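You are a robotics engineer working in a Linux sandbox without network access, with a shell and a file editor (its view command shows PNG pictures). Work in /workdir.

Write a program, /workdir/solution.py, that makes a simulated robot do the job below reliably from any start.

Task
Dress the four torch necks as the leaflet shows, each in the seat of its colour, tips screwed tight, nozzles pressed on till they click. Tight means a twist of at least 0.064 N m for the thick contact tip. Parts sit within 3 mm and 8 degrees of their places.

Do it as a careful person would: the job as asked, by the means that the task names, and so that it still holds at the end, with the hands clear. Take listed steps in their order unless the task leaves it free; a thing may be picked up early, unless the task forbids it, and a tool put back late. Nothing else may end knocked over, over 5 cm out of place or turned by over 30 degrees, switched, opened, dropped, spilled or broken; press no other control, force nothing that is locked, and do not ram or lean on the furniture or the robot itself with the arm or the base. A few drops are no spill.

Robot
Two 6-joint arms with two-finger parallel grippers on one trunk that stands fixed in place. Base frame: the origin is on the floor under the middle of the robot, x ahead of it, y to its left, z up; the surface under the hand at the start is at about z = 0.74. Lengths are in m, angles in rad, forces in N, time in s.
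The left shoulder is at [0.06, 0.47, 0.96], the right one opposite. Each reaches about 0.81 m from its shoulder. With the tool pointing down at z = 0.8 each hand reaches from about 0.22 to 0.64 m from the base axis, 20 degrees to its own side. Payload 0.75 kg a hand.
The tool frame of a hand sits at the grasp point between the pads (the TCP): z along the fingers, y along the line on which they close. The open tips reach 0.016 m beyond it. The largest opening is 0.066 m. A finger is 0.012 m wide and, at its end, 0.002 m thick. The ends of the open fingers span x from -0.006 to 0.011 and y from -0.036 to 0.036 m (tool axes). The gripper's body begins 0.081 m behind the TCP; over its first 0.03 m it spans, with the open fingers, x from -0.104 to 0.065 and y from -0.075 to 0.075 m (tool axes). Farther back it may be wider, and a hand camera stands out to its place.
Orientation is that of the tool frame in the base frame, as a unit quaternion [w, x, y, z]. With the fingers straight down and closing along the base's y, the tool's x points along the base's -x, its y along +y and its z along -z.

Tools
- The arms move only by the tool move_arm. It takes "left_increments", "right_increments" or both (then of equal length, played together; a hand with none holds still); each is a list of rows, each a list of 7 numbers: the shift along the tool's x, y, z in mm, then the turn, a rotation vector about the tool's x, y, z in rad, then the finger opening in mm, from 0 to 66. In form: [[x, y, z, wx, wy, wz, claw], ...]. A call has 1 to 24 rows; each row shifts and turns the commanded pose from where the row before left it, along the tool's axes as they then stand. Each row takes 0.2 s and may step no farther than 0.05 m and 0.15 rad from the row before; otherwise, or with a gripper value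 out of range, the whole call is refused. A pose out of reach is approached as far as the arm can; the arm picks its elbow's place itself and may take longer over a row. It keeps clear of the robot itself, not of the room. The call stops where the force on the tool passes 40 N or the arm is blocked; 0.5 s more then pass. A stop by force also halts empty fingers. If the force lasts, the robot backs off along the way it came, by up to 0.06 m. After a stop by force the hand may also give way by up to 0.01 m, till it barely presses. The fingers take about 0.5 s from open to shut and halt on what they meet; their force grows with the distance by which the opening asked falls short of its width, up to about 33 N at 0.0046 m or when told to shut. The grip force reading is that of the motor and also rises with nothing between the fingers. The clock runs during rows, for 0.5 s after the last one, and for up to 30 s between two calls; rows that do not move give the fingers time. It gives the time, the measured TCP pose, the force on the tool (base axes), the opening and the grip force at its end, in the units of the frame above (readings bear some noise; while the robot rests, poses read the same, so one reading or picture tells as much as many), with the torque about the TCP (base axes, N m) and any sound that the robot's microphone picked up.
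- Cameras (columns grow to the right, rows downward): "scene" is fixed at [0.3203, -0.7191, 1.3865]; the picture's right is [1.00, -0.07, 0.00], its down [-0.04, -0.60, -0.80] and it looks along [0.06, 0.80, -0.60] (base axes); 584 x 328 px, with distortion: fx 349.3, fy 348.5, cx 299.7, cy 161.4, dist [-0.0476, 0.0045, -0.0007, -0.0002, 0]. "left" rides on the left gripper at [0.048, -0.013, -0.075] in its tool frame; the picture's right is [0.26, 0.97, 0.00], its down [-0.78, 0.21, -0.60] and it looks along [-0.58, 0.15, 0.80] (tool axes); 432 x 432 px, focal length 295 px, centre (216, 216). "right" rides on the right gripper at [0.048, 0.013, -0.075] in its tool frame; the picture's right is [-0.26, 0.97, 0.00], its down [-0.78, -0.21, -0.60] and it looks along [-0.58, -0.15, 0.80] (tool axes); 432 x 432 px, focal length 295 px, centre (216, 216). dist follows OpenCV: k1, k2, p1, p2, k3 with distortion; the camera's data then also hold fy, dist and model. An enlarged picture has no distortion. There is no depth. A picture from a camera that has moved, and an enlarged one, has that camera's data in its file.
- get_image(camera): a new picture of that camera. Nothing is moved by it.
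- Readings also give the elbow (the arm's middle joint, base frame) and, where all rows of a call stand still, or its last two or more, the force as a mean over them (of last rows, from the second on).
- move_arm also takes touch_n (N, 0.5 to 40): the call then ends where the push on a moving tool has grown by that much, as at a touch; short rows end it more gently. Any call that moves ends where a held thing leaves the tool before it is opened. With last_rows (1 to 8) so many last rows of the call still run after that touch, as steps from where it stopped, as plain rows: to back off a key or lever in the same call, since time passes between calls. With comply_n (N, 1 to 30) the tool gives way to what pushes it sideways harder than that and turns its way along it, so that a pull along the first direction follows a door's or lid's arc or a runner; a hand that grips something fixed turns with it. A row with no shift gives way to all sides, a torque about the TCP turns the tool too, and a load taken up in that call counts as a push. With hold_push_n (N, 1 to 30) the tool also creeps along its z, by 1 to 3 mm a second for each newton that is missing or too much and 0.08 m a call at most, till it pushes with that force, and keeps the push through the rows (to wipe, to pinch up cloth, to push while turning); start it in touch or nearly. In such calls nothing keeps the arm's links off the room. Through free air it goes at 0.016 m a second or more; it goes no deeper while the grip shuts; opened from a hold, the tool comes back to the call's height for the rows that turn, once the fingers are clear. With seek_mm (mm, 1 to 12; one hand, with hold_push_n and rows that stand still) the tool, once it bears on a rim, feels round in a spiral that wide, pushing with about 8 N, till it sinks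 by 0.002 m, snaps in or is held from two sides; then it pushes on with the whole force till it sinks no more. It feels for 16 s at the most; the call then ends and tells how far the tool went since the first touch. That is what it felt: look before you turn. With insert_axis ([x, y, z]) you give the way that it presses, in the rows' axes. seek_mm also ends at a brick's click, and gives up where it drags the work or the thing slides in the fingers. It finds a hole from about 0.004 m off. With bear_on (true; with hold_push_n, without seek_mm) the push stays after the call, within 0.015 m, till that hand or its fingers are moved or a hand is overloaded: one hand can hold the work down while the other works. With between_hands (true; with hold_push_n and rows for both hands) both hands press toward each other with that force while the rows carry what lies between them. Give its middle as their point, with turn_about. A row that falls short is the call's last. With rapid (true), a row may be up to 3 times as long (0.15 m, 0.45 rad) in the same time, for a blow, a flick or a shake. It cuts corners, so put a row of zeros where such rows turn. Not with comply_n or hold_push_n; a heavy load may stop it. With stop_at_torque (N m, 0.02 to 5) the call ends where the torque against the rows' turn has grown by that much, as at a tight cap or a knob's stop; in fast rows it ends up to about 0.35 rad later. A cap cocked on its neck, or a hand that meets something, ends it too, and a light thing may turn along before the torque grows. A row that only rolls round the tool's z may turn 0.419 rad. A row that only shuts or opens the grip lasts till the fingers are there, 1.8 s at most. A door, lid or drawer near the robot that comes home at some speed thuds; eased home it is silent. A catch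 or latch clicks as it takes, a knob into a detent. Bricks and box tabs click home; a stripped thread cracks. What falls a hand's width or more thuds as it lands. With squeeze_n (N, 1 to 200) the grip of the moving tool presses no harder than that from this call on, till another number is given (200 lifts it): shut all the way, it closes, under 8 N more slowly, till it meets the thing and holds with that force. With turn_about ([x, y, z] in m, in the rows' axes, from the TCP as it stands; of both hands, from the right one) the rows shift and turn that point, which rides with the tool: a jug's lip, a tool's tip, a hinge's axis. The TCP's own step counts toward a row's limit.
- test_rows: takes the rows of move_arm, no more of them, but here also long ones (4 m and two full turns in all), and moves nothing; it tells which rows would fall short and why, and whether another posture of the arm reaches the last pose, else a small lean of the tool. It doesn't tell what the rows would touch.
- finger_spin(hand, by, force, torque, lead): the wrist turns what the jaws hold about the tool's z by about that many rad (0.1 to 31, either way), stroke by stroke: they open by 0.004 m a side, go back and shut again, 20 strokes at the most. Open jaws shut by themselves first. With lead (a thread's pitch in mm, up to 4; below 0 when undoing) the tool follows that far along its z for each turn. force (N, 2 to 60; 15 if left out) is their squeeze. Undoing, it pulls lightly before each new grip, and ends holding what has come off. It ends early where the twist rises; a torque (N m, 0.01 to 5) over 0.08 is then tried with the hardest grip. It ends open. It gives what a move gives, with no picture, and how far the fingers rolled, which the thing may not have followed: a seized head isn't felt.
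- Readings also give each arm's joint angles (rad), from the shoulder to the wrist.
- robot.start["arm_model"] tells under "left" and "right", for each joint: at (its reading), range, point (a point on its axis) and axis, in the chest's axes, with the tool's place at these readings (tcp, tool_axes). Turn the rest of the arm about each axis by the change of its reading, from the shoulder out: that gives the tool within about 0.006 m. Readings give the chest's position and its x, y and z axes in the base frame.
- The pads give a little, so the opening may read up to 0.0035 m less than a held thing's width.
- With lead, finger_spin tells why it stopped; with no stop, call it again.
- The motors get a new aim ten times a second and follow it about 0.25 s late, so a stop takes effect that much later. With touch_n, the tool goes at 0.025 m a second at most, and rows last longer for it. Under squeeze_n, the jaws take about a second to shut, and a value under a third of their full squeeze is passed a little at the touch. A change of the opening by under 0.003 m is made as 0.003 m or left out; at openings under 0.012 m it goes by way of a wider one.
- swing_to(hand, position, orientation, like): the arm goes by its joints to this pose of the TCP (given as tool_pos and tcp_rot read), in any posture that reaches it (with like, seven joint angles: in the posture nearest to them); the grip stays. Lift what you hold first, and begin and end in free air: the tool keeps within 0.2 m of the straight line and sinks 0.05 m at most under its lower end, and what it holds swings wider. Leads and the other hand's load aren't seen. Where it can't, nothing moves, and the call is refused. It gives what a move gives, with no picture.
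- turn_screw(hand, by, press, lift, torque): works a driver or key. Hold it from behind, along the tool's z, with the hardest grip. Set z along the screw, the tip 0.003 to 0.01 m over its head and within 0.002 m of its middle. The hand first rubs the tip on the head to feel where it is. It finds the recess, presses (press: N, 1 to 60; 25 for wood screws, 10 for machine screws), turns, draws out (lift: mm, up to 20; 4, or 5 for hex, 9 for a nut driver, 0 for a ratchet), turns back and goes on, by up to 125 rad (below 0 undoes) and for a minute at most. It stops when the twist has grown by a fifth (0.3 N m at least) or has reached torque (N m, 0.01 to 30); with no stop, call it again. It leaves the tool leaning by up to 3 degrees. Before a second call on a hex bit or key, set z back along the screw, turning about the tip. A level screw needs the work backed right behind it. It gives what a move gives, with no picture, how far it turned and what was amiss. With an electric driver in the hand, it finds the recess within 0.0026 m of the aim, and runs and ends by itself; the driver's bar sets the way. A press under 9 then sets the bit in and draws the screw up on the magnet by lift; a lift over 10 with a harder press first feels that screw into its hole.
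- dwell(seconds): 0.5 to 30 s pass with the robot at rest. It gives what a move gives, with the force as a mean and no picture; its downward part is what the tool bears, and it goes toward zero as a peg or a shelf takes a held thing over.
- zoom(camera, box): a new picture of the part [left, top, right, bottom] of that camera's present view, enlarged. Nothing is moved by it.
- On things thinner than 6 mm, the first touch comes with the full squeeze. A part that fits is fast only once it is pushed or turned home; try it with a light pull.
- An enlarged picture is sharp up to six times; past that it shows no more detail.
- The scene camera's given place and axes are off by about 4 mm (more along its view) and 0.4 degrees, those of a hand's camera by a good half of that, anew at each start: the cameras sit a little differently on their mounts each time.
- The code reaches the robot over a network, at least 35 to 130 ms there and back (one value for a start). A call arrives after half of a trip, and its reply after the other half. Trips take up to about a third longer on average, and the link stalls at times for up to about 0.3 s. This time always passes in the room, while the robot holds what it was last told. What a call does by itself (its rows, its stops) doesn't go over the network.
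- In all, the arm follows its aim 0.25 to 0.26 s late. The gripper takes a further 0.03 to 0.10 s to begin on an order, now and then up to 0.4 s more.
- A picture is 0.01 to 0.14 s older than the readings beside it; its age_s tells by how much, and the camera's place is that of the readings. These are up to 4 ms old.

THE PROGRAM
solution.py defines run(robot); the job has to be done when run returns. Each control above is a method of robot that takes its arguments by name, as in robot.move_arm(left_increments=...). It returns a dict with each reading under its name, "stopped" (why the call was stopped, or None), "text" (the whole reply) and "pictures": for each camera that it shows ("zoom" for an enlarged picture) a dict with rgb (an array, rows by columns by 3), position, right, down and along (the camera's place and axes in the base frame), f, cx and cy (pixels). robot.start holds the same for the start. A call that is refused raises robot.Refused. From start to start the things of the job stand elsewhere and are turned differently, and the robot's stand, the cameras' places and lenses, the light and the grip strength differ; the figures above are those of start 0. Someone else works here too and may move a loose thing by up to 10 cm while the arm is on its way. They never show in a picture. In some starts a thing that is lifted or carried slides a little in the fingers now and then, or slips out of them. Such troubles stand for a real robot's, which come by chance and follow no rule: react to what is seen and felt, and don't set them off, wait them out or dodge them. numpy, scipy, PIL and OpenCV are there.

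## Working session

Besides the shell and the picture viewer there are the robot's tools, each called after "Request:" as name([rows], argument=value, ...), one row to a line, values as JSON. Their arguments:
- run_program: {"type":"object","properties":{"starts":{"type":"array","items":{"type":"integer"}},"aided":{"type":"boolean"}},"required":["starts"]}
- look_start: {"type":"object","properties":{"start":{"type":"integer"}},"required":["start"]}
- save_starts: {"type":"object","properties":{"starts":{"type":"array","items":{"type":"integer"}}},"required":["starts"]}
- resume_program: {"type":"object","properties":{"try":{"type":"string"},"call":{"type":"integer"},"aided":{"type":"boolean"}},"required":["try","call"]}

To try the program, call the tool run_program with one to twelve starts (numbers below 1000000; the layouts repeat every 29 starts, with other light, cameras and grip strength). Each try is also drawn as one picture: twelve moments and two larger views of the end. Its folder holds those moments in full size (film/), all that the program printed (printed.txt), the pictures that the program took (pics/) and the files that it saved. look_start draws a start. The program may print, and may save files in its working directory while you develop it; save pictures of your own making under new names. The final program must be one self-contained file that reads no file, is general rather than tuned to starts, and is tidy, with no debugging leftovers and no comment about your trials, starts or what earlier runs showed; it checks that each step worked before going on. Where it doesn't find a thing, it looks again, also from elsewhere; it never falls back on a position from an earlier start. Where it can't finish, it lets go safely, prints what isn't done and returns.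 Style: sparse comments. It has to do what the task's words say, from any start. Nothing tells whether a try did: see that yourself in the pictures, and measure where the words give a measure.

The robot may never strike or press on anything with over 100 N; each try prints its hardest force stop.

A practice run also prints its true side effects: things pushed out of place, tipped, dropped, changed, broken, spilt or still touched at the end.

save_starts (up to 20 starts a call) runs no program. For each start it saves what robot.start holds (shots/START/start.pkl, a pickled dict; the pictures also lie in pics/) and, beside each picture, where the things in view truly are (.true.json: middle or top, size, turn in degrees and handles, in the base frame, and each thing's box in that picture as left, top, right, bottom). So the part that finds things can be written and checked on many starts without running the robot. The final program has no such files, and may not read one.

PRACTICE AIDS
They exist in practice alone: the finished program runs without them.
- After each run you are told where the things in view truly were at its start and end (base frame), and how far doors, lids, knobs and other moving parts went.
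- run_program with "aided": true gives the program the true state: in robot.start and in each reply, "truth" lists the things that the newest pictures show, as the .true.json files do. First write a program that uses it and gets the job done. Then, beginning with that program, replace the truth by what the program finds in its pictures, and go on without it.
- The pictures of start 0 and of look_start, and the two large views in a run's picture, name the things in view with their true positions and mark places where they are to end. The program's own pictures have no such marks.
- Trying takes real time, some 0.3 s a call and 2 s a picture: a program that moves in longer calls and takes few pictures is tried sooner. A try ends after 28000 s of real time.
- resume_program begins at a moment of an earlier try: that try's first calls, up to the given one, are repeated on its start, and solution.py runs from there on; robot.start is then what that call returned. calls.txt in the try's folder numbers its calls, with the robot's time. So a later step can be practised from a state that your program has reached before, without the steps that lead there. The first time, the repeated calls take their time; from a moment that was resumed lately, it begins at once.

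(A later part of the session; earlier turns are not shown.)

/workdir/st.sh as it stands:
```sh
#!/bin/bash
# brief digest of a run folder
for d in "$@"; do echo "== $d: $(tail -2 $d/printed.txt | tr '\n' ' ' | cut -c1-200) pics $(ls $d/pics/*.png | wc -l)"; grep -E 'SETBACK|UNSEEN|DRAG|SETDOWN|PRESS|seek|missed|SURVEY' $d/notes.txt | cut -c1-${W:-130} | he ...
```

Request:
run_program(starts=[6,12,15,17,19,29,30,33,34,36,42,45])

```text
start 6: the program ran to its end; ended at 2708 s after 1480 calls; force stops 0; side effects: none; picture: runs/042_start6/film.png
truly, at the start (base frame, m): white torch neck middle [0.5, 0.365, 0.811], turned -70.0 degrees; insulator ring middle [0.295, 0.425, 0.745], turned 98.0 degrees; gas diffuser middle [0.525, -0.117, 0.749], turned -36.0 degrees; blue torch neck middle [0.36, 0.365, 0.811], turned -125.0 degrees; insulator ring middle [0.45, 0.468, 0.745], turned 46.0 degrees; gas diffuser middle [0.404, -0.174, 0.749], turned 138.0 degrees; red torch neck middle [0.57, 0.365, 0.811], turned -30.0 degrees; insulator ring middle [0.617, 0.08, 0.745], turned -116.0 degrees; gas diffuser middle [0.358, -0.111, 0.749], turned 173.0 degrees; green torch neck middle [0.43, 0.365, 0.811], turned -90.0 degrees; insulator ring middle [0.366, 0.016, 0.745], turned 165.0 degrees; gas diffuser middle [0.599, 0.029, 0.749], turned 113.0 degrees; thick contact tip middle [0.427, 0.008, 0.746], turned 140.0 degrees; wide gas nozzle middle [0.464, 0.043, 0.754], turned -90.0 degrees; thick contact tip middle [0.633, -0.056, 0.746], turned 73.0 degrees; wide gas nozzle middle [0.481, -0.083, 0.754], turned -99.0 degrees
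truly, at the end (base frame, m): white torch neck middle [0.525, 0.228, 0.819], turned -91.0 degrees; blue torch neck middle [0.525, 0.156, 0.819], turned -91.0 degrees; insulator ring middle [0.525, 0.012, 0.842], turned 26.0 degrees; red torch neck middle [0.525, 0.084, 0.819], turned 90.0 degrees; insulator ring middle [0.525, 0.084, 0.842], turned -125.0 degrees; green torch neck middle [0.525, 0.012, 0.819], turned 89.0 degrees; insulator ring middle [0.525, 0.156, 0.842], turned 160.0 degrees; wide gas nozzle middle [0.525, 0.228, 0.88], turned 150.0 degrees; thick contact tip middle [0.525, 0.012, 0.895], turned -127.0 degrees; wide gas nozzle middle [0.525, 0.084, 0.88], turned 4.0 degrees; thick contact tip middle [0.525, 0.156, 0.895], turned 133.0 degrees; wide gas nozzle middle [0.525, 0.012, 0.881], turned -124.0 degrees; wide gas nozzle middle [0.525, 0.156, 0.88], turned 174.0 degrees; blue tip box middle [0.33, -0.438, 0.752], turned -96.0 degrees; yellow roll box middle [0.335, -0.34, 0.755], turned -82.0 degrees; blue hose plug middle [0.295, 0.59, 0.747], turned -180.0 degrees
setback: the ring is not where it was seen
All four necks are dressed.
cpu 132 calls 1480

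start 12: the program ran to its end; ended at 3111 s after 1649 calls; force stops 1, the hardest at 40 N; side effects: none; picture: runs/042_start12/film.png
truly, at the start (base frame, m): white torch neck middle [0.5, 0.265, 0.811], turned -70.0 degrees; insulator ring middle [0.331, 0.199, 0.745], turned -124.0 degrees; gas diffuser middle [0.584, -0.16, 0.749], turned -42.0 degrees; blue torch neck middle [0.36, 0.265, 0.811], turned -125.0 degrees; insulator ring middle [0.368, 0.061, 0.745], turned -148.0 degrees; gas diffuser middle [0.594, 0.084, 0.749], turned -30.0 degrees; red torch neck middle [0.57, 0.265, 0.811], turned -30.0 degrees; insulator ring middle [0.423, -0.146, 0.745], turned 71.0 degrees; gas diffuser middle [0.298, -0.02, 0.749], turned -70.0 degrees; green torch neck middle [0.43, 0.265, 0.811], turned -90.0 degrees; insulator ring middle [0.29, -0.142, 0.745], turned 150.0 degrees; gas diffuser middle [0.414, 0.157, 0.749], turned 55.0 degrees; thick contact tip middle [0.426, -0.289, 0.746], turned 147.0 degrees; wide gas nozzle middle [0.501, -0.24, 0.754], turned -55.0 degrees; thick contact tip middle [0.354, -0.177, 0.746], turned -71.0 degrees; wide gas nozzle middle [0.509, -0.196, 0.754], turned 132.0 degrees
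truly, at the end (base frame, m): white torch neck middle [0.525, 0.128, 0.819], turned -90.0 degrees; insulator ring middle [0.525, 0.056, 0.842], turned 67.0 degrees; blue torch neck middle [0.525, 0.056, 0.819], turned -90.0 degrees; insulator ring middle [0.525, 0.128, 0.842], turned -152.0 degrees; red torch neck middle [0.525, -0.016, 0.819], turned -91.0 degrees; insulator ring middle [0.525, -0.088, 0.842], turned 34.0 degrees; green torch neck middle [0.525, -0.088, 0.819], turned 90.0 degrees; insulator ring middle [0.525, -0.016, 0.842], turned -114.0 degrees; thick contact tip middle [0.525, -0.088, 0.895], turned -122.0 degrees; wide gas nozzle middle [0.525, -0.016, 0.88], turned 179.0 degrees; wide gas nozzle middle [0.525, 0.056, 0.881], turned -175.0 degrees; wide gas nozzle middle [0.525, 0.128, 0.881], turned -107.0 degrees; thick contact tip middle [0.525, 0.128, 0.895], turned 74.0 degrees; wide gas nozzle middle [0.525, -0.088, 0.88], turned -139.0 degrees; yellow roll box middle [0.335, -0.44, 0.755], turned -82.0 degrees; blue tip box middle [0.33, -0.538, 0.752], turned -96.0 degrees
setback: the nozzle is not where it was seen
setback: the tip has moved
setback: the tip has moved
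setback: stopped in row 18 (left hand): the force on the tool passed its limit at 40 N (the readings are from after the stop); the commanded pose is now the measured one
All four necks are dressed.
cpu 296 calls 1649

start 15: the program ran to its end; ended at 2882 s after 1705 calls; force stops 0; side effects: none; picture: runs/042_start15/film.png
truly, at the start (base frame, m): white torch neck middle [0.5, 0.265, 0.811], turned -70.0 degrees; insulator ring middle [0.45, -0.104, 0.745], turned 147.0 degrees; gas diffuser middle [0.296, -0.065, 0.749], turned 113.0 degrees; blue torch neck middle [0.36, 0.265, 0.811], turned -125.0 degrees; insulator ring middle [0.614, 0.127, 0.745], turned 76.0 degrees; gas diffuser middle [0.595, -0.08, 0.749], turned 9.0 degrees; red torch neck middle [0.57, 0.265, 0.811], turned -30.0 degrees; insulator ring middle [0.422, -0.156, 0.745], turned -88.0 degrees; gas diffuser middle [0.61, -0.277, 0.749], turned 108.0 degrees; green torch neck middle [0.43, 0.265, 0.811], turned -90.0 degrees; insulator ring middle [0.558, -0.241, 0.745], turned -135.0 degrees; gas diffuser middle [0.629, -0.135, 0.749], turned -80.0 degrees; thick contact tip middle [0.337, -0.034, 0.746], turned -102.0 degrees; wide gas nozzle middle [0.295, -0.13, 0.754], turned -46.0 degrees; thick contact tip middle [0.363, -0.156, 0.746], turned -128.0 degrees; wide gas nozzle middle [0.319, -0.221, 0.754], turned -1.0 degrees
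truly, at the end (base frame, m): white torch neck middle [0.525, 0.128, 0.819], turned -91.0 degrees; insulator ring middle [0.525, -0.016, 0.842], turned 178.0 degrees; blue torch neck middle [0.525, 0.056, 0.819], turned 89.0 degrees; insulator ring middle [0.526, 0.128, 0.842], turned 149.0 degrees; red torch neck middle [0.525, -0.016, 0.819], turned 90.0 degrees; insulator ring middle [0.525, 0.056, 0.842], turned -159.0 degrees; green torch neck middle [0.525, -0.088, 0.819], turned 90.0 degrees; insulator ring middle [0.525, -0.088, 0.842], turned -115.0 degrees; wide gas nozzle middle [0.525, 0.056, 0.881], turned -126.0 degrees; thick contact tip middle [0.525, -0.088, 0.895], turned -151.0 degrees; wide gas nozzle middle [0.525, -0.016, 0.88], turned -159.0 degrees; wide gas nozzle middle [0.525, -0.088, 0.88], turned -135.0 degrees; wide gas nozzle middle [0.525, 0.128, 0.88], turned 158.0 degrees; yellow roll box middle [0.335, -0.44, 0.755], turned -82.0 degrees; blue tip box middle [0.33, -0.538, 0.752], turned -96.0 degrees; orange nozzle box middle [0.425, -0.525, 0.755], turned -86.0 degrees
setback: stopped in row 6 (right hand): the held thing left the tool; the commanded pose is now the measured one
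All four necks are dressed.
cpu 184 calls 1705

start 17: the program ran to its end; ended at 2634 s after 1468 calls; force stops 0; side effects: none; picture: runs/042_start17/film.png
truly, at the start (base frame, m): white torch neck middle [0.45, 0.115, 0.811], turned -70.0 degrees; insulator ring middle [0.308, -0.003, 0.745], turned 18.0 degrees; gas diffuser middle [0.37, -0.325, 0.749], turned -101.0 degrees; blue torch neck middle [0.31, 0.115, 0.811], turned -125.0 degrees; insulator ring middle [0.573, -0.154, 0.745], turned -27.0 degrees; gas diffuser middle [0.289, -0.263, 0.749], turned -158.0 degrees; red torch neck middle [0.52, 0.115, 0.811], turned -30.0 degrees; insulator ring middle [0.557, -0.048, 0.745], turned -104.0 degrees; gas diffuser middle [0.404, -0.124, 0.749], turned 54.0 degrees; green torch neck middle [0.38, 0.115, 0.811], turned -90.0 degrees; insulator ring middle [0.573, -0.219, 0.745], turned 77.0 degrees; gas diffuser middle [0.676, -0.467, 0.749], turned 74.0 degrees; thick contact tip middle [0.47, 0.212, 0.746], turned -179.0 degrees; wide gas nozzle middle [0.412, -0.2, 0.754], turned -116.0 degrees; thick contact tip middle [0.557, -0.103, 0.746], turned 90.0 degrees; wide gas nozzle middle [0.296, -0.172, 0.754], turned -1.0 degrees
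truly, at the end (base frame, m): white torch neck middle [0.475, -0.022, 0.819], turned -90.0 degrees; insulator ring middle [0.475, -0.238, 0.842], turned -31.0 degrees; gas diffuser middle [0.475, -0.238, 0.873], turned 0.0 degrees; blue torch neck middle [0.475, -0.094, 0.819], turned -91.0 degrees; insulator ring middle [0.475, -0.094, 0.842], turned -120.0 degrees; gas diffuser middle [0.475, -0.166, 0.873], turned 118.0 degrees; red torch neck middle [0.475, -0.166, 0.819], turned -90.0 degrees; insulator ring middle [0.475, -0.166, 0.842], turned -160.0 degrees; gas diffuser middle [0.475, -0.022, 0.873], turned 165.0 degrees; green torch neck middle [0.475, -0.238, 0.819], turned -90.0 degrees; insulator ring middle [0.475, -0.022, 0.842], turned 75.0 degrees; gas diffuser middle [0.476, -0.094, 0.873], turned 119.0 degrees; thick contact tip middle [0.475, -0.022, 0.895], turned 148.0 degrees; thick contact tip middle [0.475, -0.094, 0.895], turned 132.0 degrees; thick contact tip middle [0.475, -0.238, 0.895], turned -160.0 degrees; wide gas nozzle middle [0.474, -0.238, 0.881], turned -150.0 degrees
All four necks are dressed.
cpu 183 calls 1468

start 19: the program ran to its end; ended at 2581 s after 1438 calls; force stops 0; side effects: none; picture: runs/042_start19/film.png
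truly, at the start (base frame, m): white torch neck middle [0.45, 0.115, 0.811], turned -70.0 degrees; insulator ring middle [0.277, 0.048, 0.745], turned 72.0 degrees; gas diffuser middle [0.462, -0.38, 0.749], turned -179.0 degrees; blue torch neck middle [0.31, 0.115, 0.811], turned -125.0 degrees; insulator ring middle [0.424, -0.143, 0.745], turned -5.0 degrees; gas diffuser middle [0.35, -0.29, 0.749], turned -54.0 degrees; red torch neck middle [0.52, 0.115, 0.811], turned -30.0 degrees; insulator ring middle [0.541, -0.048, 0.745], turned 1.0 degrees; gas diffuser middle [0.364, -0.342, 0.749], turned 124.0 degrees; green torch neck middle [0.38, 0.115, 0.811], turned -90.0 degrees; insulator ring middle [0.267, -0.013, 0.745], turned 146.0 degrees; gas diffuser middle [0.406, -0.087, 0.749], turned 19.0 degrees; thick contact tip middle [0.568, -0.103, 0.746], turned 29.0 degrees; wide gas nozzle middle [0.618, -0.362, 0.754], turned 33.0 degrees; thick contact tip middle [0.539, -0.148, 0.746], turned -126.0 degrees; wide gas nozzle middle [0.516, -0.4, 0.754], turned 104.0 degrees
truly, at the end (base frame, m): white torch neck middle [0.475, -0.022, 0.819], turned -91.0 degrees; insulator ring middle [0.475, -0.238, 0.842], turned 28.0 degrees; blue torch neck middle [0.475, -0.094, 0.819], turned -90.0 degrees; insulator ring middle [0.475, -0.022, 0.842], turned 10.0 degrees; gas diffuser middle [0.475, -0.022, 0.873], turned 119.0 degrees; red torch neck middle [0.475, -0.166, 0.819], turned -91.0 degrees; green torch neck middle [0.475, -0.238, 0.819], turned -91.0 degrees; wide gas nozzle middle [0.475, -0.166, 0.88], turned -167.0 degrees; thick contact tip middle [0.475, -0.022, 0.895], turned 144.0 degrees; wide gas nozzle middle [0.476, -0.238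, 0.881], turned -138.0 degrees; wide gas nozzle middle [0.475, -0.094, 0.881], turned -158.0 degrees; thick contact tip middle [0.475, -0.238, 0.895], turned -158.0 degrees; wide gas nozzle middle [0.475, -0.022, 0.88], turned -151.0 degrees; yellow roll box middle [0.285, -0.59, 0.755], turned -82.0 degrees; yellow hose plug middle [0.29, 0.34, 0.747], turned -180.0 degrees; blue hose plug middle [0.245, 0.34, 0.747], turned -180.0 degrees
All four necks are dressed.
cpu 127 calls 1438

start 29: the program ran to its end; ended at 2926 s after 1537 calls; force stops 0; side effects: none; picture: runs/042_start29/film.png
truly, at the start (base frame, m): white torch neck middle [0.5, 0.265, 0.811], turned -70.0 degrees; insulator ring middle [0.629, 0.142, 0.745], turned 88.0 degrees; gas diffuser middle [0.594, -0.113, 0.749], turned -132.0 degrees; blue torch neck middle [0.36, 0.265, 0.811], turned -125.0 degrees; insulator ring middle [0.316, -0.09, 0.745], turned -31.0 degrees; gas diffuser middle [0.351, 0.038, 0.749], turned -39.0 degrees; red torch neck middle [0.57, 0.265, 0.811], turned -30.0 degrees; insulator ring middle [0.355, -0.016, 0.745], turned -119.0 degrees; gas diffuser middle [0.455, 0.087, 0.749], turned -87.0 degrees; green torch neck middle [0.43, 0.265, 0.811], turned -90.0 degrees; insulator ring middle [0.408, 0.147, 0.745], turned -70.0 degrees; gas diffuser middle [0.643, -0.193, 0.749], turned 53.0 degrees; thick contact tip middle [0.647, -0.102, 0.746], turned -142.0 degrees; wide gas nozzle middle [0.537, -0.258, 0.754], turned -117.0 degrees; thick contact tip middle [0.291, -0.023, 0.746], turned -13.0 degrees; wide gas nozzle middle [0.338, -0.29, 0.754], turned 27.0 degrees
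truly, at the end (base frame, m): white torch neck middle [0.525, 0.128, 0.819], turned -92.0 degrees; insulator ring middle [0.525, -0.016, 0.842], turned 180.0 degrees; blue torch neck middle [0.525, 0.056, 0.819], turned -91.0 degrees; insulator ring middle [0.525, 0.056, 0.842], turned -6.0 degrees; red torch neck middle [0.525, -0.016, 0.819], turned -91.0 degrees; insulator ring middle [0.525, -0.087, 0.842], turned -148.0 degrees; green torch neck middle [0.525, -0.088, 0.819], turned 89.0 degrees; insulator ring middle [0.525, 0.128, 0.842], turned -31.0 degrees; wide gas nozzle middle [0.525, -0.088, 0.881], turned -143.0 degrees; wide gas nozzle middle [0.525, -0.016, 0.88], turned -151.0 degrees; wide gas nozzle middle [0.525, 0.056, 0.881], turned -165.0 degrees; thick contact tip middle [0.525, -0.088, 0.895], turned -154.0 degrees; wide gas nozzle middle [0.526, 0.128, 0.881], turned 50.0 degrees; yellow roll box middle [0.335, -0.44, 0.755], turned -82.0 degrees; blue hose plug middle [0.295, 0.491, 0.747], turned -180.0 degrees; blue tip box middle [0.33, -0.538, 0.752], turned -96.0 degrees
setback: out of reach
setback: stopped in row 5 (left hand): the held thing left the tool; the commanded pose is now the measured one
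setback: the nozzle is not where it was seen
All four necks are dressed.
cpu 144 calls 1537

start 30: the program ran to its end; ended at 2914 s after 1621 calls; force stops 0; side effects: none; picture: runs/042_start30/film.png
truly, at the start (base frame, m): white torch neck middle [0.5, 0.215, 0.811], turned -70.0 degrees; insulator ring middle [0.597, 0.022, 0.745], turned -170.0 degrees; gas diffuser middle [0.44, -0.28, 0.749], turned -56.0 degrees; blue torch neck middle [0.36, 0.215, 0.811], turned -125.0 degrees; insulator ring middle [0.618, -0.08, 0.745], turned 0.0 degrees; gas diffuser middle [0.697, -0.266, 0.749], turned 134.0 degrees; red torch neck middle [0.57, 0.215, 0.811], turned -30.0 degrees; insulator ring middle [0.454, 0.078, 0.745], turned 2.0 degrees; gas diffuser middle [0.386, -0.167, 0.749], turned -89.0 degrees; green torch neck middle [0.43, 0.215, 0.811], turned -90.0 degrees; insulator ring middle [0.352, -0.271, 0.745], turned 18.0 degrees; gas diffuser middle [0.277, -0.351, 0.749], turned 30.0 degrees; thick contact tip middle [0.344, 0.281, 0.746], turned 11.0 degrees; wide gas nozzle middle [0.587, -0.143, 0.754], turned 109.0 degrees; thick contact tip middle [0.607, 0.157, 0.746], turned 24.0 degrees; wide gas nozzle middle [0.343, 0.094, 0.754], turned 117.0 degrees
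truly, at the end (base frame, m): white torch neck middle [0.525, 0.078, 0.819], turned -91.0 degrees; insulator ring middle [0.525, -0.137, 0.842], turned 166.0 degrees; blue torch neck middle [0.525, 0.006, 0.819], turned -92.0 degrees; insulator ring middle [0.525, -0.066, 0.842], turned 59.0 degrees; red torch neck middle [0.525, -0.066, 0.819], turned 89.0 degrees; insulator ring middle [0.525, 0.078, 0.842], turned -38.0 degrees; green torch neck middle [0.525, -0.138, 0.819], turned -91.0 degrees; insulator ring middle [0.525, 0.006, 0.842], turned 28.0 degrees; wide gas nozzle middle [0.525, 0.006, 0.88], turned 155.0 degrees; thick contact tip middle [0.525, -0.138, 0.895], turned -139.0 degrees; wide gas nozzle middle [0.525, 0.078, 0.88], turned 146.0 degrees; thick contact tip middle [0.525, 0.078, 0.895], turned 134.0 degrees; wide gas nozzle middle [0.526, -0.065, 0.881], turned -175.0 degrees; wide gas nozzle middle [0.526, -0.137, 0.881], turned -159.0 degrees; yellow roll box middle [0.335, -0.49, 0.755], turned -82.0 degrees; blue hose plug middle [0.295, 0.441, 0.747], turned -180.0 degrees
setback: the nozzle has slipped
setback: the nozzle is not where it was seen
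All four necks are dressed.
cpu 137 calls 1621

start 33: the program ran to its end; ended at 2865 s after 1459 calls; force stops 0; side effects: none; picture: runs/042_start33/film.png
truly, at the start (base frame, m): white torch neck middle [0.45, 0.115, 0.811], turned -70.0 degrees; insulator ring middle [0.274, -0.132, 0.745], turned -140.0 degrees; gas diffuser middle [0.493, -0.439, 0.749], turned -16.0 degrees; blue torch neck middle [0.31, 0.115, 0.811], turned -125.0 degrees; insulator ring middle [0.3, 0.008, 0.745], turned 74.0 degrees; gas diffuser middle [0.431, -0.332, 0.749], turned 0.0 degrees; red torch neck middle [0.52, 0.115, 0.811], turned -30.0 degrees; insulator ring middle [0.537, 0.049, 0.745], turned 165.0 degrees; gas diffuser middle [0.261, -0.377, 0.749], turned 105.0 degrees; green torch neck middle [0.38, 0.115, 0.811], turned -90.0 degrees; insulator ring middle [0.385, -0.407, 0.745], turned 107.0 degrees; gas diffuser middle [0.654, -0.308, 0.749], turned 106.0 degrees; wide gas nozzle middle [0.565, -0.313, 0.754], turned -169.0 degrees; thick contact tip middle [0.485, -0.347, 0.746], turned 4.0 degrees; wide gas nozzle middle [0.533, -0.249, 0.754], turned -8.0 degrees; thick contact tip middle [0.249, -0.269, 0.746], turned 5.0 degrees
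truly, at the end (base frame, m): white torch neck middle [0.475, -0.022, 0.819], turned -91.0 degrees; insulator ring middle [0.475, -0.238, 0.842], turned -39.0 degrees; blue torch neck middle [0.475, -0.094, 0.819], turned -91.0 degrees; insulator ring middle [0.475, -0.094, 0.842], turned 27.0 degrees; gas diffuser middle [0.475, -0.022, 0.873], turned 127.0 degrees; red torch neck middle [0.475, -0.166, 0.819], turned 89.0 degrees; insulator ring middle [0.475, -0.022, 0.842], turned -178.0 degrees; green torch neck middle [0.475, -0.238, 0.819], turned -90.0 degrees; insulator ring middle [0.475, -0.166, 0.842], turned -128.0 degrees; thick contact tip middle [0.475, -0.238, 0.895], turned 95.0 degrees; wide gas nozzle middle [0.475, -0.094, 0.88], turned -160.0 degrees; wide gas nozzle middle [0.475, -0.021, 0.881], turned 124.0 degrees; thick contact tip middle [0.475, -0.166, 0.895], turned -144.0 degrees; wide gas nozzle middle [0.475, -0.166, 0.88], turned -149.0 degrees; thick contact tip middle [0.475, -0.022, 0.895], turned -123.0 degrees; wide gas nozzle middle [0.474, -0.238, 0.881], turned -149.0 degrees
setback: stopped in row 5 (right hand): the held thing left the tool; the commanded pose is now the measured one
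All four necks are dressed.
cpu 553 calls 1459

start 34: the program ran to its end; ended at 2787 s after 1483 calls; force stops 0; side effects: none; picture: runs/042_start34/film.png
truly, at the start (base frame, m): white torch neck middle [0.45, 0.365, 0.811], turned -70.0 degrees; insulator ring middle [0.247, 0.103, 0.745], turned 86.0 degrees; gas diffuser middle [0.415, 0.057, 0.749], turned 127.0 degrees; blue torch neck middle [0.31, 0.365, 0.811], turned -125.0 degrees; insulator ring middle [0.389, 0.289, 0.745], turned -117.0 degrees; gas diffuser middle [0.575, 0.151, 0.749], turned 164.0 degrees; red torch neck middle [0.52, 0.365, 0.811], turned -30.0 degrees; insulator ring middle [0.29, -0.02, 0.745], turned 61.0 degrees; gas diffuser middle [0.303, 0.209, 0.749], turned 60.0 degrees; green torch neck middle [0.38, 0.365, 0.811], turned -90.0 degrees; insulator ring middle [0.249, 0.257, 0.745], turned -115.0 degrees; gas diffuser middle [0.573, 0.193, 0.749], turned 98.0 degrees; thick contact tip middle [0.58, 0.328, 0.746], turned 62.0 degrees; wide gas nozzle middle [0.558, 0.02, 0.754], turned 23.0 degrees; thick contact tip middle [0.588, -0.098, 0.746], turned -82.0 degrees; wide gas nozzle middle [0.462, -0.073, 0.754], turned -26.0 degrees
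truly, at the end (base frame, m): white torch neck middle [0.475, 0.228, 0.819], turned -91.0 degrees; insulator ring middle [0.475, 0.012, 0.842], turned 152.0 degrees; blue torch neck middle [0.475, 0.156, 0.819], turned -90.0 degrees; insulator ring middle [0.475, 0.156, 0.842], turned 10.0 degrees; red torch neck middle [0.475, 0.084, 0.819], turned -91.0 degrees; insulator ring middle [0.475, 0.084, 0.842], turned 61.0 degrees; green torch neck middle [0.475, 0.012, 0.819], turned 90.0 degrees; insulator ring middle [0.475, 0.228, 0.842], turned -5.0 degrees; wide gas nozzle middle [0.474, 0.156, 0.881], turned 176.0 degrees; wide gas nozzle middle [0.476, 0.013, 0.881], turned -85.0 degrees; thick contact tip middle [0.475, 0.012, 0.895], turned -139.0 degrees; wide gas nozzle middle [0.475, 0.084, 0.88], turned -151.0 degrees; thick contact tip middle [0.475, 0.156, 0.895], turned 156.0 degrees; wide gas nozzle middle [0.475, 0.228, 0.881], turned 135.0 degrees; blue tip box middle [0.28, -0.438, 0.752], turned -96.0 degrees; orange nozzle box middle [0.375, -0.425, 0.755], turned -86.0 degrees
setback: the tip is not where it was seen
All four necks are dressed.
cpu 156 calls 1483

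start 36: the program ran to its end; ended at 2883 s after 1536 calls; force stops 0; side effects: none; picture: runs/042_start36/film.png
truly, at the start (base frame, m): white torch neck middle [0.5, 0.265, 0.811], turned -70.0 degrees; insulator ring middle [0.454, -0.097, 0.745], turned -118.0 degrees; gas diffuser middle [0.608, -0.012, 0.749], turned 127.0 degrees; blue torch neck middle [0.36, 0.265, 0.811], turned -125.0 degrees; insulator ring middle [0.357, -0.131, 0.745], turned -166.0 degrees; gas diffuser middle [0.3, -0.047, 0.749], turned -46.0 degrees; red torch neck middle [0.57, 0.265, 0.811], turned -30.0 degrees; insulator ring middle [0.349, 0.175, 0.745], turned -31.0 degrees; gas diffuser middle [0.616, -0.226, 0.749], turned 46.0 degrees; green torch neck middle [0.43, 0.265, 0.811], turned -90.0 degrees; insulator ring middle [0.297, -0.248, 0.745], turned 4.0 degrees; gas diffuser middle [0.599, -0.182, 0.749], turned 146.0 degrees; thick contact tip middle [0.634, 0.261, 0.746], turned -65.0 degrees; wide gas nozzle middle [0.589, -0.082, 0.754], turned -15.0 degrees; thick contact tip middle [0.483, 0.211, 0.746], turned 133.0 degrees; wide gas nozzle middle [0.737, -0.266, 0.754], turned 20.0 degrees
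truly, at the end (base frame, m): white torch neck middle [0.525, 0.128, 0.819], turned -91.0 degrees; insulator ring middle [0.525, -0.015, 0.842], turned -80.0 degrees; blue torch neck middle [0.525, 0.056, 0.819], turned 89.0 degrees; insulator ring middle [0.525, 0.056, 0.842], turned 107.0 degrees; red torch neck middle [0.525, -0.016, 0.819], turned -90.0 degrees; insulator ring middle [0.525, 0.128, 0.842], turned 29.0 degrees; green torch neck middle [0.525, -0.088, 0.819], turned 89.0 degrees; insulator ring middle [0.525, -0.088, 0.842], turned 31.0 degrees; wide gas nozzle middle [0.526, -0.016, 0.881], turned -37.0 degrees; wide gas nozzle middle [0.525, 0.056, 0.881], turned -164.0 degrees; thick contact tip middle [0.525, -0.088, 0.895], turned -135.0 degrees; wide gas nozzle middle [0.526, -0.088, 0.881], turned -102.0 degrees; wide gas nozzle middle [0.526, 0.127, 0.881], turned 160.0 degrees; yellow roll box middle [0.335, -0.44, 0.755], turned -82.0 degrees; blue tip box middle [0.33, -0.538, 0.752], turned -96.0 degrees; orange nozzle box middle [0.425, -0.525, 0.755], turned -86.0 degrees
setback: the nozzle has slipped
setback: the nozzle is not where it was seen
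All four necks are dressed.
cpu 180 calls 1536

start 42: the program ran to its end; ended at 3195 s after 1776 calls; force stops 0; side effects: none; picture: runs/042_start42/film.png
truly, at the start (base frame, m): white torch neck middle [0.5, 0.265, 0.811], turned -70.0 degrees; insulator ring middle [0.366, 0.383, 0.745], turned 33.0 degrees; gas diffuser middle [0.611, 0.004, 0.749], turned -115.0 degrees; blue torch neck middle [0.36, 0.265, 0.811], turned -125.0 degrees; insulator ring middle [0.41, 0.19, 0.745], turned -10.0 degrees; gas diffuser middle [0.296, 0.074, 0.749], turned -64.0 degrees; red torch neck middle [0.57, 0.265, 0.811], turned -30.0 degrees; insulator ring middle [0.62, 0.082, 0.745], turned -18.0 degrees; gas diffuser middle [0.534, -0.216, 0.749], turned -92.0 degrees; green torch neck middle [0.43, 0.265, 0.811], turned -90.0 degrees; insulator ring middle [0.352, -0.037, 0.745], turned -80.0 degrees; gas diffuser middle [0.605, -0.232, 0.749], turned 86.0 degrees; thick contact tip middle [0.3, -0.009, 0.746], turned -63.0 degrees; wide gas nozzle middle [0.442, -0.134, 0.754], turned 165.0 degrees; thick contact tip middle [0.361, -0.155, 0.746], turned 164.0 degrees; wide gas nozzle middle [0.462, 0.0, 0.754], turned -170.0 degrees
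truly, at the end (base frame, m): white torch neck middle [0.525, 0.128, 0.819], turned -90.0 degrees; insulator ring middle [0.525, -0.016, 0.842], turned -34.0 degrees; blue torch neck middle [0.525, 0.056, 0.819], turned -91.0 degrees; insulator ring middle [0.525, 0.057, 0.842], turned -110.0 degrees; red torch neck middle [0.525, -0.016, 0.819], turned -91.0 degrees; insulator ring middle [0.525, 0.128, 0.842], turned 2.0 degrees; green torch neck middle [0.525, -0.088, 0.819], turned 89.0 degrees; insulator ring middle [0.526, -0.088, 0.842], turned -92.0 degrees; wide gas nozzle middle [0.525, -0.088, 0.88], turned -155.0 degrees; thick contact tip middle [0.525, -0.088, 0.895], turned -139.0 degrees; wide gas nozzle middle [0.525, 0.128, 0.881], turned 158.0 degrees; wide gas nozzle middle [0.525, -0.015, 0.881], turned -175.0 degrees; wide gas nozzle middle [0.525, 0.056, 0.88], turned -160.0 degrees; yellow roll box middle [0.335, -0.44, 0.755], turned -82.0 degrees; blue hose plug middle [0.295, 0.491, 0.747], turned -180.0 degrees; yellow hose plug middle [0.34, 0.491, 0.747], turned -180.0 degrees
setback: the tip does not go onto the blue seat
setback: the tip is not where it was seen
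setback: the tip is not where it was seen
All four necks are dressed.
cpu 304 calls 1776

start 45: the program ran to its end; ended at 3725 s after 1763 calls; force stops 0; side effects: none; picture: runs/042_start45/film.png
truly, at the start (base frame, m): white torch neck middle [0.45, 0.315, 0.811], turned -70.0 degrees; insulator ring middle [0.374, 0.202, 0.745], turned -112.0 degrees; gas diffuser middle [0.388, -0.22, 0.749], turned 86.0 degrees; blue torch neck middle [0.31, 0.315, 0.811], turned -125.0 degrees; insulator ring middle [0.285, -0.112, 0.745], turned -120.0 degrees; gas diffuser middle [0.31, 0.181, 0.749], turned 6.0 degrees; red torch neck middle [0.52, 0.315, 0.811], turned -30.0 degrees; insulator ring middle [0.549, 0.249, 0.745], turned 159.0 degrees; gas diffuser middle [0.478, -0.199, 0.749], turned -91.0 degrees; green torch neck middle [0.38, 0.315, 0.811], turned -90.0 degrees; insulator ring middle [0.389, 0.257, 0.745], turned 167.0 degrees; gas diffuser middle [0.282, 0.019, 0.749], turned -31.0 degrees; thick contact tip middle [0.295, 0.125, 0.746], turned -123.0 degrees; wide gas nozzle middle [0.528, -0.005, 0.754], turned 79.0 degrees; thick contact tip middle [0.553, -0.147, 0.746], turned -148.0 degrees; wide gas nozzle middle [0.357, -0.171, 0.754], turned 174.0 degrees
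truly, at the end (base frame, m): white torch neck middle [0.475, 0.178, 0.819], turned -91.0 degrees; blue torch neck middle [0.475, 0.106, 0.819], turned -91.0 degrees; insulator ring middle [0.475, -0.037, 0.842], turned -172.0 degrees; red torch neck middle [0.475, 0.034, 0.819], turned -90.0 degrees; insulator ring middle [0.475, 0.106, 0.842], turned 153.0 degrees; green torch neck middle [0.475, -0.038, 0.819], turned 90.0 degrees; insulator ring middle [0.475, 0.034, 0.842], turned 16.0 degrees; wide gas nozzle middle [0.476, 0.177, 0.881], turned -1.0 degrees; thick contact tip middle [0.475, -0.038, 0.895], turned -67.0 degrees; wide gas nozzle middle [0.476, 0.107, 0.881], turned -140.0 degrees; wide gas nozzle middle [0.475, -0.038, 0.881], turned -123.0 degrees; wide gas nozzle middle [0.475, 0.034, 0.88], turned -154.0 degrees; blue tip box middle [0.28, -0.488, 0.752], turned -96.0 degrees; yellow roll box middle [0.285, -0.39, 0.755], turned -82.0 degrees; orange nozzle box middle [0.375, -0.475, 0.755], turned -86.0 degrees; shipping label middle [0.5, -0.435, 0.815], turned -90.0 degrees
setback: the nozzle has moved
All four necks are dressed.
cpu 1211 calls 1763
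```

```bash
cd /workdir; grep -ho "heard.*" runs/042_start*/moves.txt | cut -c1-70 | sort | uniq -c | sort -rn | head; grep -h mount runs/042_start*/notes.txt | awk '{printf "%.2f ", $6}'; echo; W=150 N=30 ./st.sh runs/042_start{12,29,42,45} | grep -v "SETDOWN" | cut -c1-150
```

```text
     48 heard: snap
0.96 0.95 0.94 0.96 0.99 0.94 0.93 0.94 0.96 0.91 0.91 0.94 0.98 0.96 0.92 0.94 0.91 0.94 0.97 0.92 0.78 0.90 0.98 0.94 0.98 0.93 0.94 0.96 0.88 0.88 0.98 0.90 1.00 0.94 0.90 0.88 0.89 0.92 0.94 0.93 0.96 0.92 0.98 0.92 0.91 0.90 0.91 0.90 
== runs/042_start12: All four necks are dressed. cpu 296 calls 1649  pics 306
#108 203 SURVEY [('r', -157, 41), ('r', -102, -166), ('r', -194, 179), ('r', -234, -163), ('n', -63, -97), ('n', -186, -109), ('n', -22, -259), ('n', 
#134 252 !! SETBACK the nozzle is not where it was seen < lose refit inspect set_down relocate
#180 317 SURVEY [('r', -102, -166), ('r', -157, 41), ('r', -234, -163), ('r', -194, 179), ('n', -195, 71), ('n', -186, -109), ('n', -22, -259), ('n', 
#206 406 DRAG tip [ -22. -161.  746.] right cost 2.1 tilt 53 az 15 op 0 skew 0.0 q [ 47  42 108  54 -29 -35] from [ -33. -161.  749.] to [ -22. -171. 
#235 486 SURVEY [('r', -102, -166), ('r', -234, -163), ('r', -157, 41), ('r', -194, 179), ('n', -195, 71), ('n', -15, -215), ('n', -186, -109), ('n', 
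#260 551   seek [ -0.2  -0.3 -17.6] F [4.5, -1.3, 2.6]
#323 634   seek [  0.3  -0.4 -18.4] F [-0.9, 2.0, 2.5]
#390 741   seek [  2.7  -2.  -17.9] F [-7.8, 3.6, 10.2]
#430 809   seek [  2.7  -1.6 -18.8] F [-3.2, 3.0, 10.0]
#1268 2358 DRAG tip [ -19. -161.  746.] right cost 2.0 tilt 41 az 0 op 0 skew 0.0 q [ 49  43  97 -74  32  76] from [ -35. -164.  748.] to [ -26. -176.
#1272 2384 !! SETBACK the tip has moved < reach_for push relocate fetch next_part
#1273 2386 DRAG tip [ -17. -160.  746.] right cost 2.6 tilt 53 az 0 op 0 skew 0.0 q [ 51  46  99  82 -37 -79] from [ -26. -165.  749.] to [  14. -182.
#1276 2420 !! SETBACK the tip has moved < reach_for push relocate fetch next_part
#1436 2759 !! SETBACK stopped in row 18 (left hand): the force on the tool passed its limit at 40 N (the readings are from after the stop); the comman
== runs/042_start29: All four necks are dressed. cpu 144 calls 1537  pics 268
#74 133 SURVEY [('r', -117, 126), ('r', -169, -36), ('r', -209, -111), ('r', 105, 122), ('n', -97, -267), ('n', 11, -278), ('n', -187, -310), ('n', 76
#143 307   seek [ -0.5  -0.9 -20.2] F [-12.6, 7.1, 9.8]
#208 412   seek [  3.2  -2.1 -20.7] F [5.1, -7.3, 4.6]
#267 493   seek [ 3.2 -4.  -4.9] F [-0.4, 1.2, 1.0]
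#271 494 !! SETBACK out of reach < follow glide put next_neck persist
#318 568   seek [  3.2  -1.8 -18.4] F [1.3, -6.1, 5.7]
#358 639   seek [  0.6  -0.5 -18.7] F [2.1, -4.5, 5.2]
#1402 2708 !! SETBACK stopped in row 5 (left hand): the held thing left the tool; the commanded pose is now the measured one < send follow glide take 
#1406 2712 !! SETBACK the nozzle is not where it was seen < lose refit reach_for take fetch
#1424 2743 SURVEY [('n', -97, -267), ('n', -200, 121), ('n', -187, -310)] leaflet [171.  85.]
== runs/042_start42: All four necks are dressed. cpu 304 calls 1776  pics 318
#75 142 SURVEY [('r', -173, -57), ('r', 96, 62), ('r', -158, 364), ('r', -115, 170), ('n', -83, -155), ('n', -51, -86), ('n', -62, -19), ('n', 124, -1
#102 192 DRAG nozzle [-51. -86. 754.] right cost 2.8 tilt 34 az 75 op 0 skew 0.0 q [ 33  43  87  45  36 -77] from [ -44. -115.  770.] to [ -72. -115. 
#132 275 SURVEY [('r', -158, 364), ('r', -173, -57), ('r', -175, 68), ('r', -115, 170), ('n', -83, -155), ('n', 123, -185), ('n', -62, -19), ('n', -57
#215 478   seek [ 1.  -0.7 -1.5] F [-10.7, 4.5, 10.4]
#229 496   seek [  1.2   1.7 -18.9] F [0.0, 0.6, 0.0]
#720 1118 !! SETBACK the tip does not go onto the blue seat < put next_part persist work run
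#733 1131 !! SETBACK stopped in row 4 (left hand): the held thing left the tool; the commanded pose is now the measured one < send follow sink enter p
#1074 1862 !! SETBACK stopped in row 4 (left hand): the held thing left the tool; the commanded pose is now the measured one < send follow sink enter 
#1283 2311 !! SETBACK the tip is not where it was seen < lose take relocate fetch next_part
#1303 2342 SURVEY [('n', -155, -252), ('n', -83, -155), ('n', -57, -85), ('n', -62, -19), ('t', -50, 76)] leaflet [165.  17.]
#1318 2370 !! SETBACK the tip is not where it was seen < lose take relocate fetch next_part
#1338 2401 SURVEY [('n', -83, -155), ('n', -155, -252), ('n', -57, -85), ('n', -67, -20), ('t', -51, 75)] leaflet [165.  17.]
#1584 2876 DRAG nozzle [-57. -85. 754.] right cost 2.3 tilt 34 az 0 op 0 skew 0.0 q [ 53  48  76 -43  45  -8] from [-46. -85. 767.] to [-61. -85. 744.
#1613 2947 SURVEY [('n', -67, -20), ('n', -66, -88)] leaflet [165.  17.]
#1678 3046 PRESS nozzle the white seat
== runs/042_start45: All four necks are dressed. cpu 1211 calls 1763  pics 336
#71 139 SURVEY [('r', -190, -181), ('r', -86, 187), ('r', 75, 179), ('r', -101, 132), ('n', 93, -289), ('n', -117, -238), ('n', 54, -76), ('n', -94, -
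#71 139 DRAG nozzle [ 54. -76. 754.] left cost 3.9 tilt 34 az -75 op 0 skew 0.0 q [-39  56  60 -30  38  -5] from [ 52. -61. 769.] to [ 79. -67. 746.]
#96 211 SURVEY [('r', 75, 179), ('r', -101, 132), ('r', -86, 187), ('r', -190, -181), ('n', -24, -207), ('n', 93, -289), ('n', -117, -243), ('n', 53, 
#96 211 DRAG nozzle [ 53. -76. 754.] left cost 4.1 tilt 26 az -45 op 0 skew 0.0 q [-45  56  55   1  40 -31] from [ 52. -61. 769.] to [ 79. -66. 746.]
#118 280 SURVEY [('r', -101, 132), ('r', 75, 179), ('r', -86, 187), ('r', -190, -181), ('n', -24, -207), ('n', -117, -243), ('n', 93, -289), ('n', 50,
#118 280 DRAG nozzle [ 50. -78. 754.] right cost 4.1 tilt 34 az 75 op 0 skew 0.0 q [ 36  55  61  32  44 -88] from [  51. -107.  770.] to [  94. -104. 
#142 353 SURVEY [('r', -101, 132), ('r', -86, 187), ('r', 75, 179), ('r', -190, -181), ('n', 93, -289), ('n', 49, -82), ('n', -24, -207), ('n', -117, 
#142 353 DRAG nozzle [ 49. -82. 754.] right cost 4.2 tilt 34 az 75 op 0 skew 0.0 q [ 36  55  63  33  44 -89] from [  51. -112.  770.] to [  94. -109. 
#171 432 SURVEY [('r', -101, 132), ('r', 75, 179), ('r', -86, 187), ('r', -190, -181), ('n', -24, -207), ('n', 93, -289), ('n', 50, -82), ('n', -117, 
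#171 432 DRAG nozzle [ 50. -82. 754.] right cost 4.2 tilt 34 az 75 op 0 skew 0.0 q [ 36  55  63  33  44 -89] from [  51. -112.  770.] to [  94. -109. 
#197 507 SURVEY [('r', 75, 179), ('r', -190, -181), ('r', -86, 187), ('r', -101, 132), ('n', 50, -82), ('n', -24, -207), ('n', 93, -289), ('n', -117, 
#197 507 DRAG nozzle [ 50. -82. 754.] right cost 4.2 tilt 34 az 75 op 0 skew 0.0 q [ 36  55  63  33  44 -89] from [  51. -111.  770.] to [  94. -108. 
#222 581 SURVEY [('r', -101, 132), ('r', -190, -181), ('r', -86, 187), ('r', 75, 179), ('n', 93, -289), ('n', -24, -207), ('n', -117, -243), ('n', 56,
#222 581 DRAG nozzle [ 56. -82. 754.] right cost 3.7 tilt 34 az 60 op 0 skew 0.0 q [41 55 61 19 37 -1] from [ 51. -82. 770.] to [ 94. -81. 747.]
#248 655 SURVEY [('r', -86, 187), ('r', -101, 132), ('r', 75, 179), ('r', -190, -181), ('n', -117, -243), ('n', -24, -207), ('n', 93, -289), ('n', 51,
#248 655 DRAG nozzle [ 51. -78. 754.] left cost 4.1 tilt 41 az -75 op 0 skew 0.0 q [-37  52  71 -48  30 104] from [ 51. -49. 771.] to [ 94. -51. 748.]
#273 728 SURVEY [('r', 75, 179), ('r', -101, 132), ('r', -190, -181), ('r', -86, 187), ('n', -24, -207), ('n', -117, -243), ('n', 93, -289), ('n', 57,
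#273 728 DRAG nozzle [ 57. -81. 754.] right cost 3.5 tilt 34 az 45 op 0 skew 0.0 q [44 55 62  1 32 30] from [ 53. -81. 770.] to [ 96. -81. 747.]
#298 799 SURVEY [('r', -86, 187), ('r', -101, 132), ('r', -190, -181), ('r', 75, 179), ('n', 93, -289), ('n', -117, -243), ('n', -24, -207), ('n', 50,
#298 799 DRAG nozzle [ 50. -75. 754.] left cost 4.0 tilt 34 az -75 op 0 skew 0.0 q [-38  53  66 -33  35  89] from [ 49. -45. 770.] to [ 92. -48. 747.]
#325 876 SURVEY [('r', -101, 132), ('r', -86, 187), ('r', 75, 179), ('r', -190, -181), ('n', -117, -243), ('n', 93, -289), ('n', 57, -75), ('n', -24, 
#325 876 DRAG nozzle [ 57. -75. 754.] left cost 3.4 tilt 34 az -45 op 0 skew 0.0 q [-46  54  63   2  26 -33] from [ 53. -75. 770.] to [ 96. -76. 747.]
#349 949 SURVEY [('r', -101, 132), ('r', 75, 179), ('r', -86, 187), ('r', -190, -181), ('n', -24, -207), ('n', -117, -243), ('n', 93, -289), ('n', 50,
#349 949 DRAG nozzle [ 50. -75. 754.] right cost 4.1 tilt 34 az 75 op 0 skew 0.0 q [ 37  55  62  32  44 -87] from [  49. -105.  770.] to [  92. -106. 
#375 1024 SURVEY [('r', -190, -181), ('r', -86, 187), ('r', -101, 132), ('r', 75, 179), ('n', 55, -78), ('n', -24, -207), ('n', 93, -289), ('n', -117,
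#375 1024 DRAG nozzle [ 55. -78. 754.] right cost 3.7 tilt 34 az 60 op 0 skew 0.0 q [41 56 60 19 37  0] from [ 50. -78. 770.] to [ 93. -78. 747.]
#403 1099 SURVEY [('r', -101, 132), ('r', 75, 179), ('r', -86, 187), ('r', -190, -181), ('n', 93, -289), ('n', -24, -207), ('n', -117, -243), ('n', 55
#403 1099 DRAG nozzle [ 55. -77. 754.] left cost 3.8 tilt 41 az -75 op 0 skew 0.0 q [-40  55  63 -43  31  36] from [ 49. -77. 771.] to [ 92. -77. 748.
#405 1133 !! SETBACK the nozzle has moved < reach_for push relocate clear_corners persist
#406 1134 DRAG nozzle [ 49. -78. 754.] right cost 4.2 tilt 34 az 75 op 0 skew 0.0 q [ 36  55  62  32  44 -88] from [  50. -108.  770.] to [  93. -106.
```

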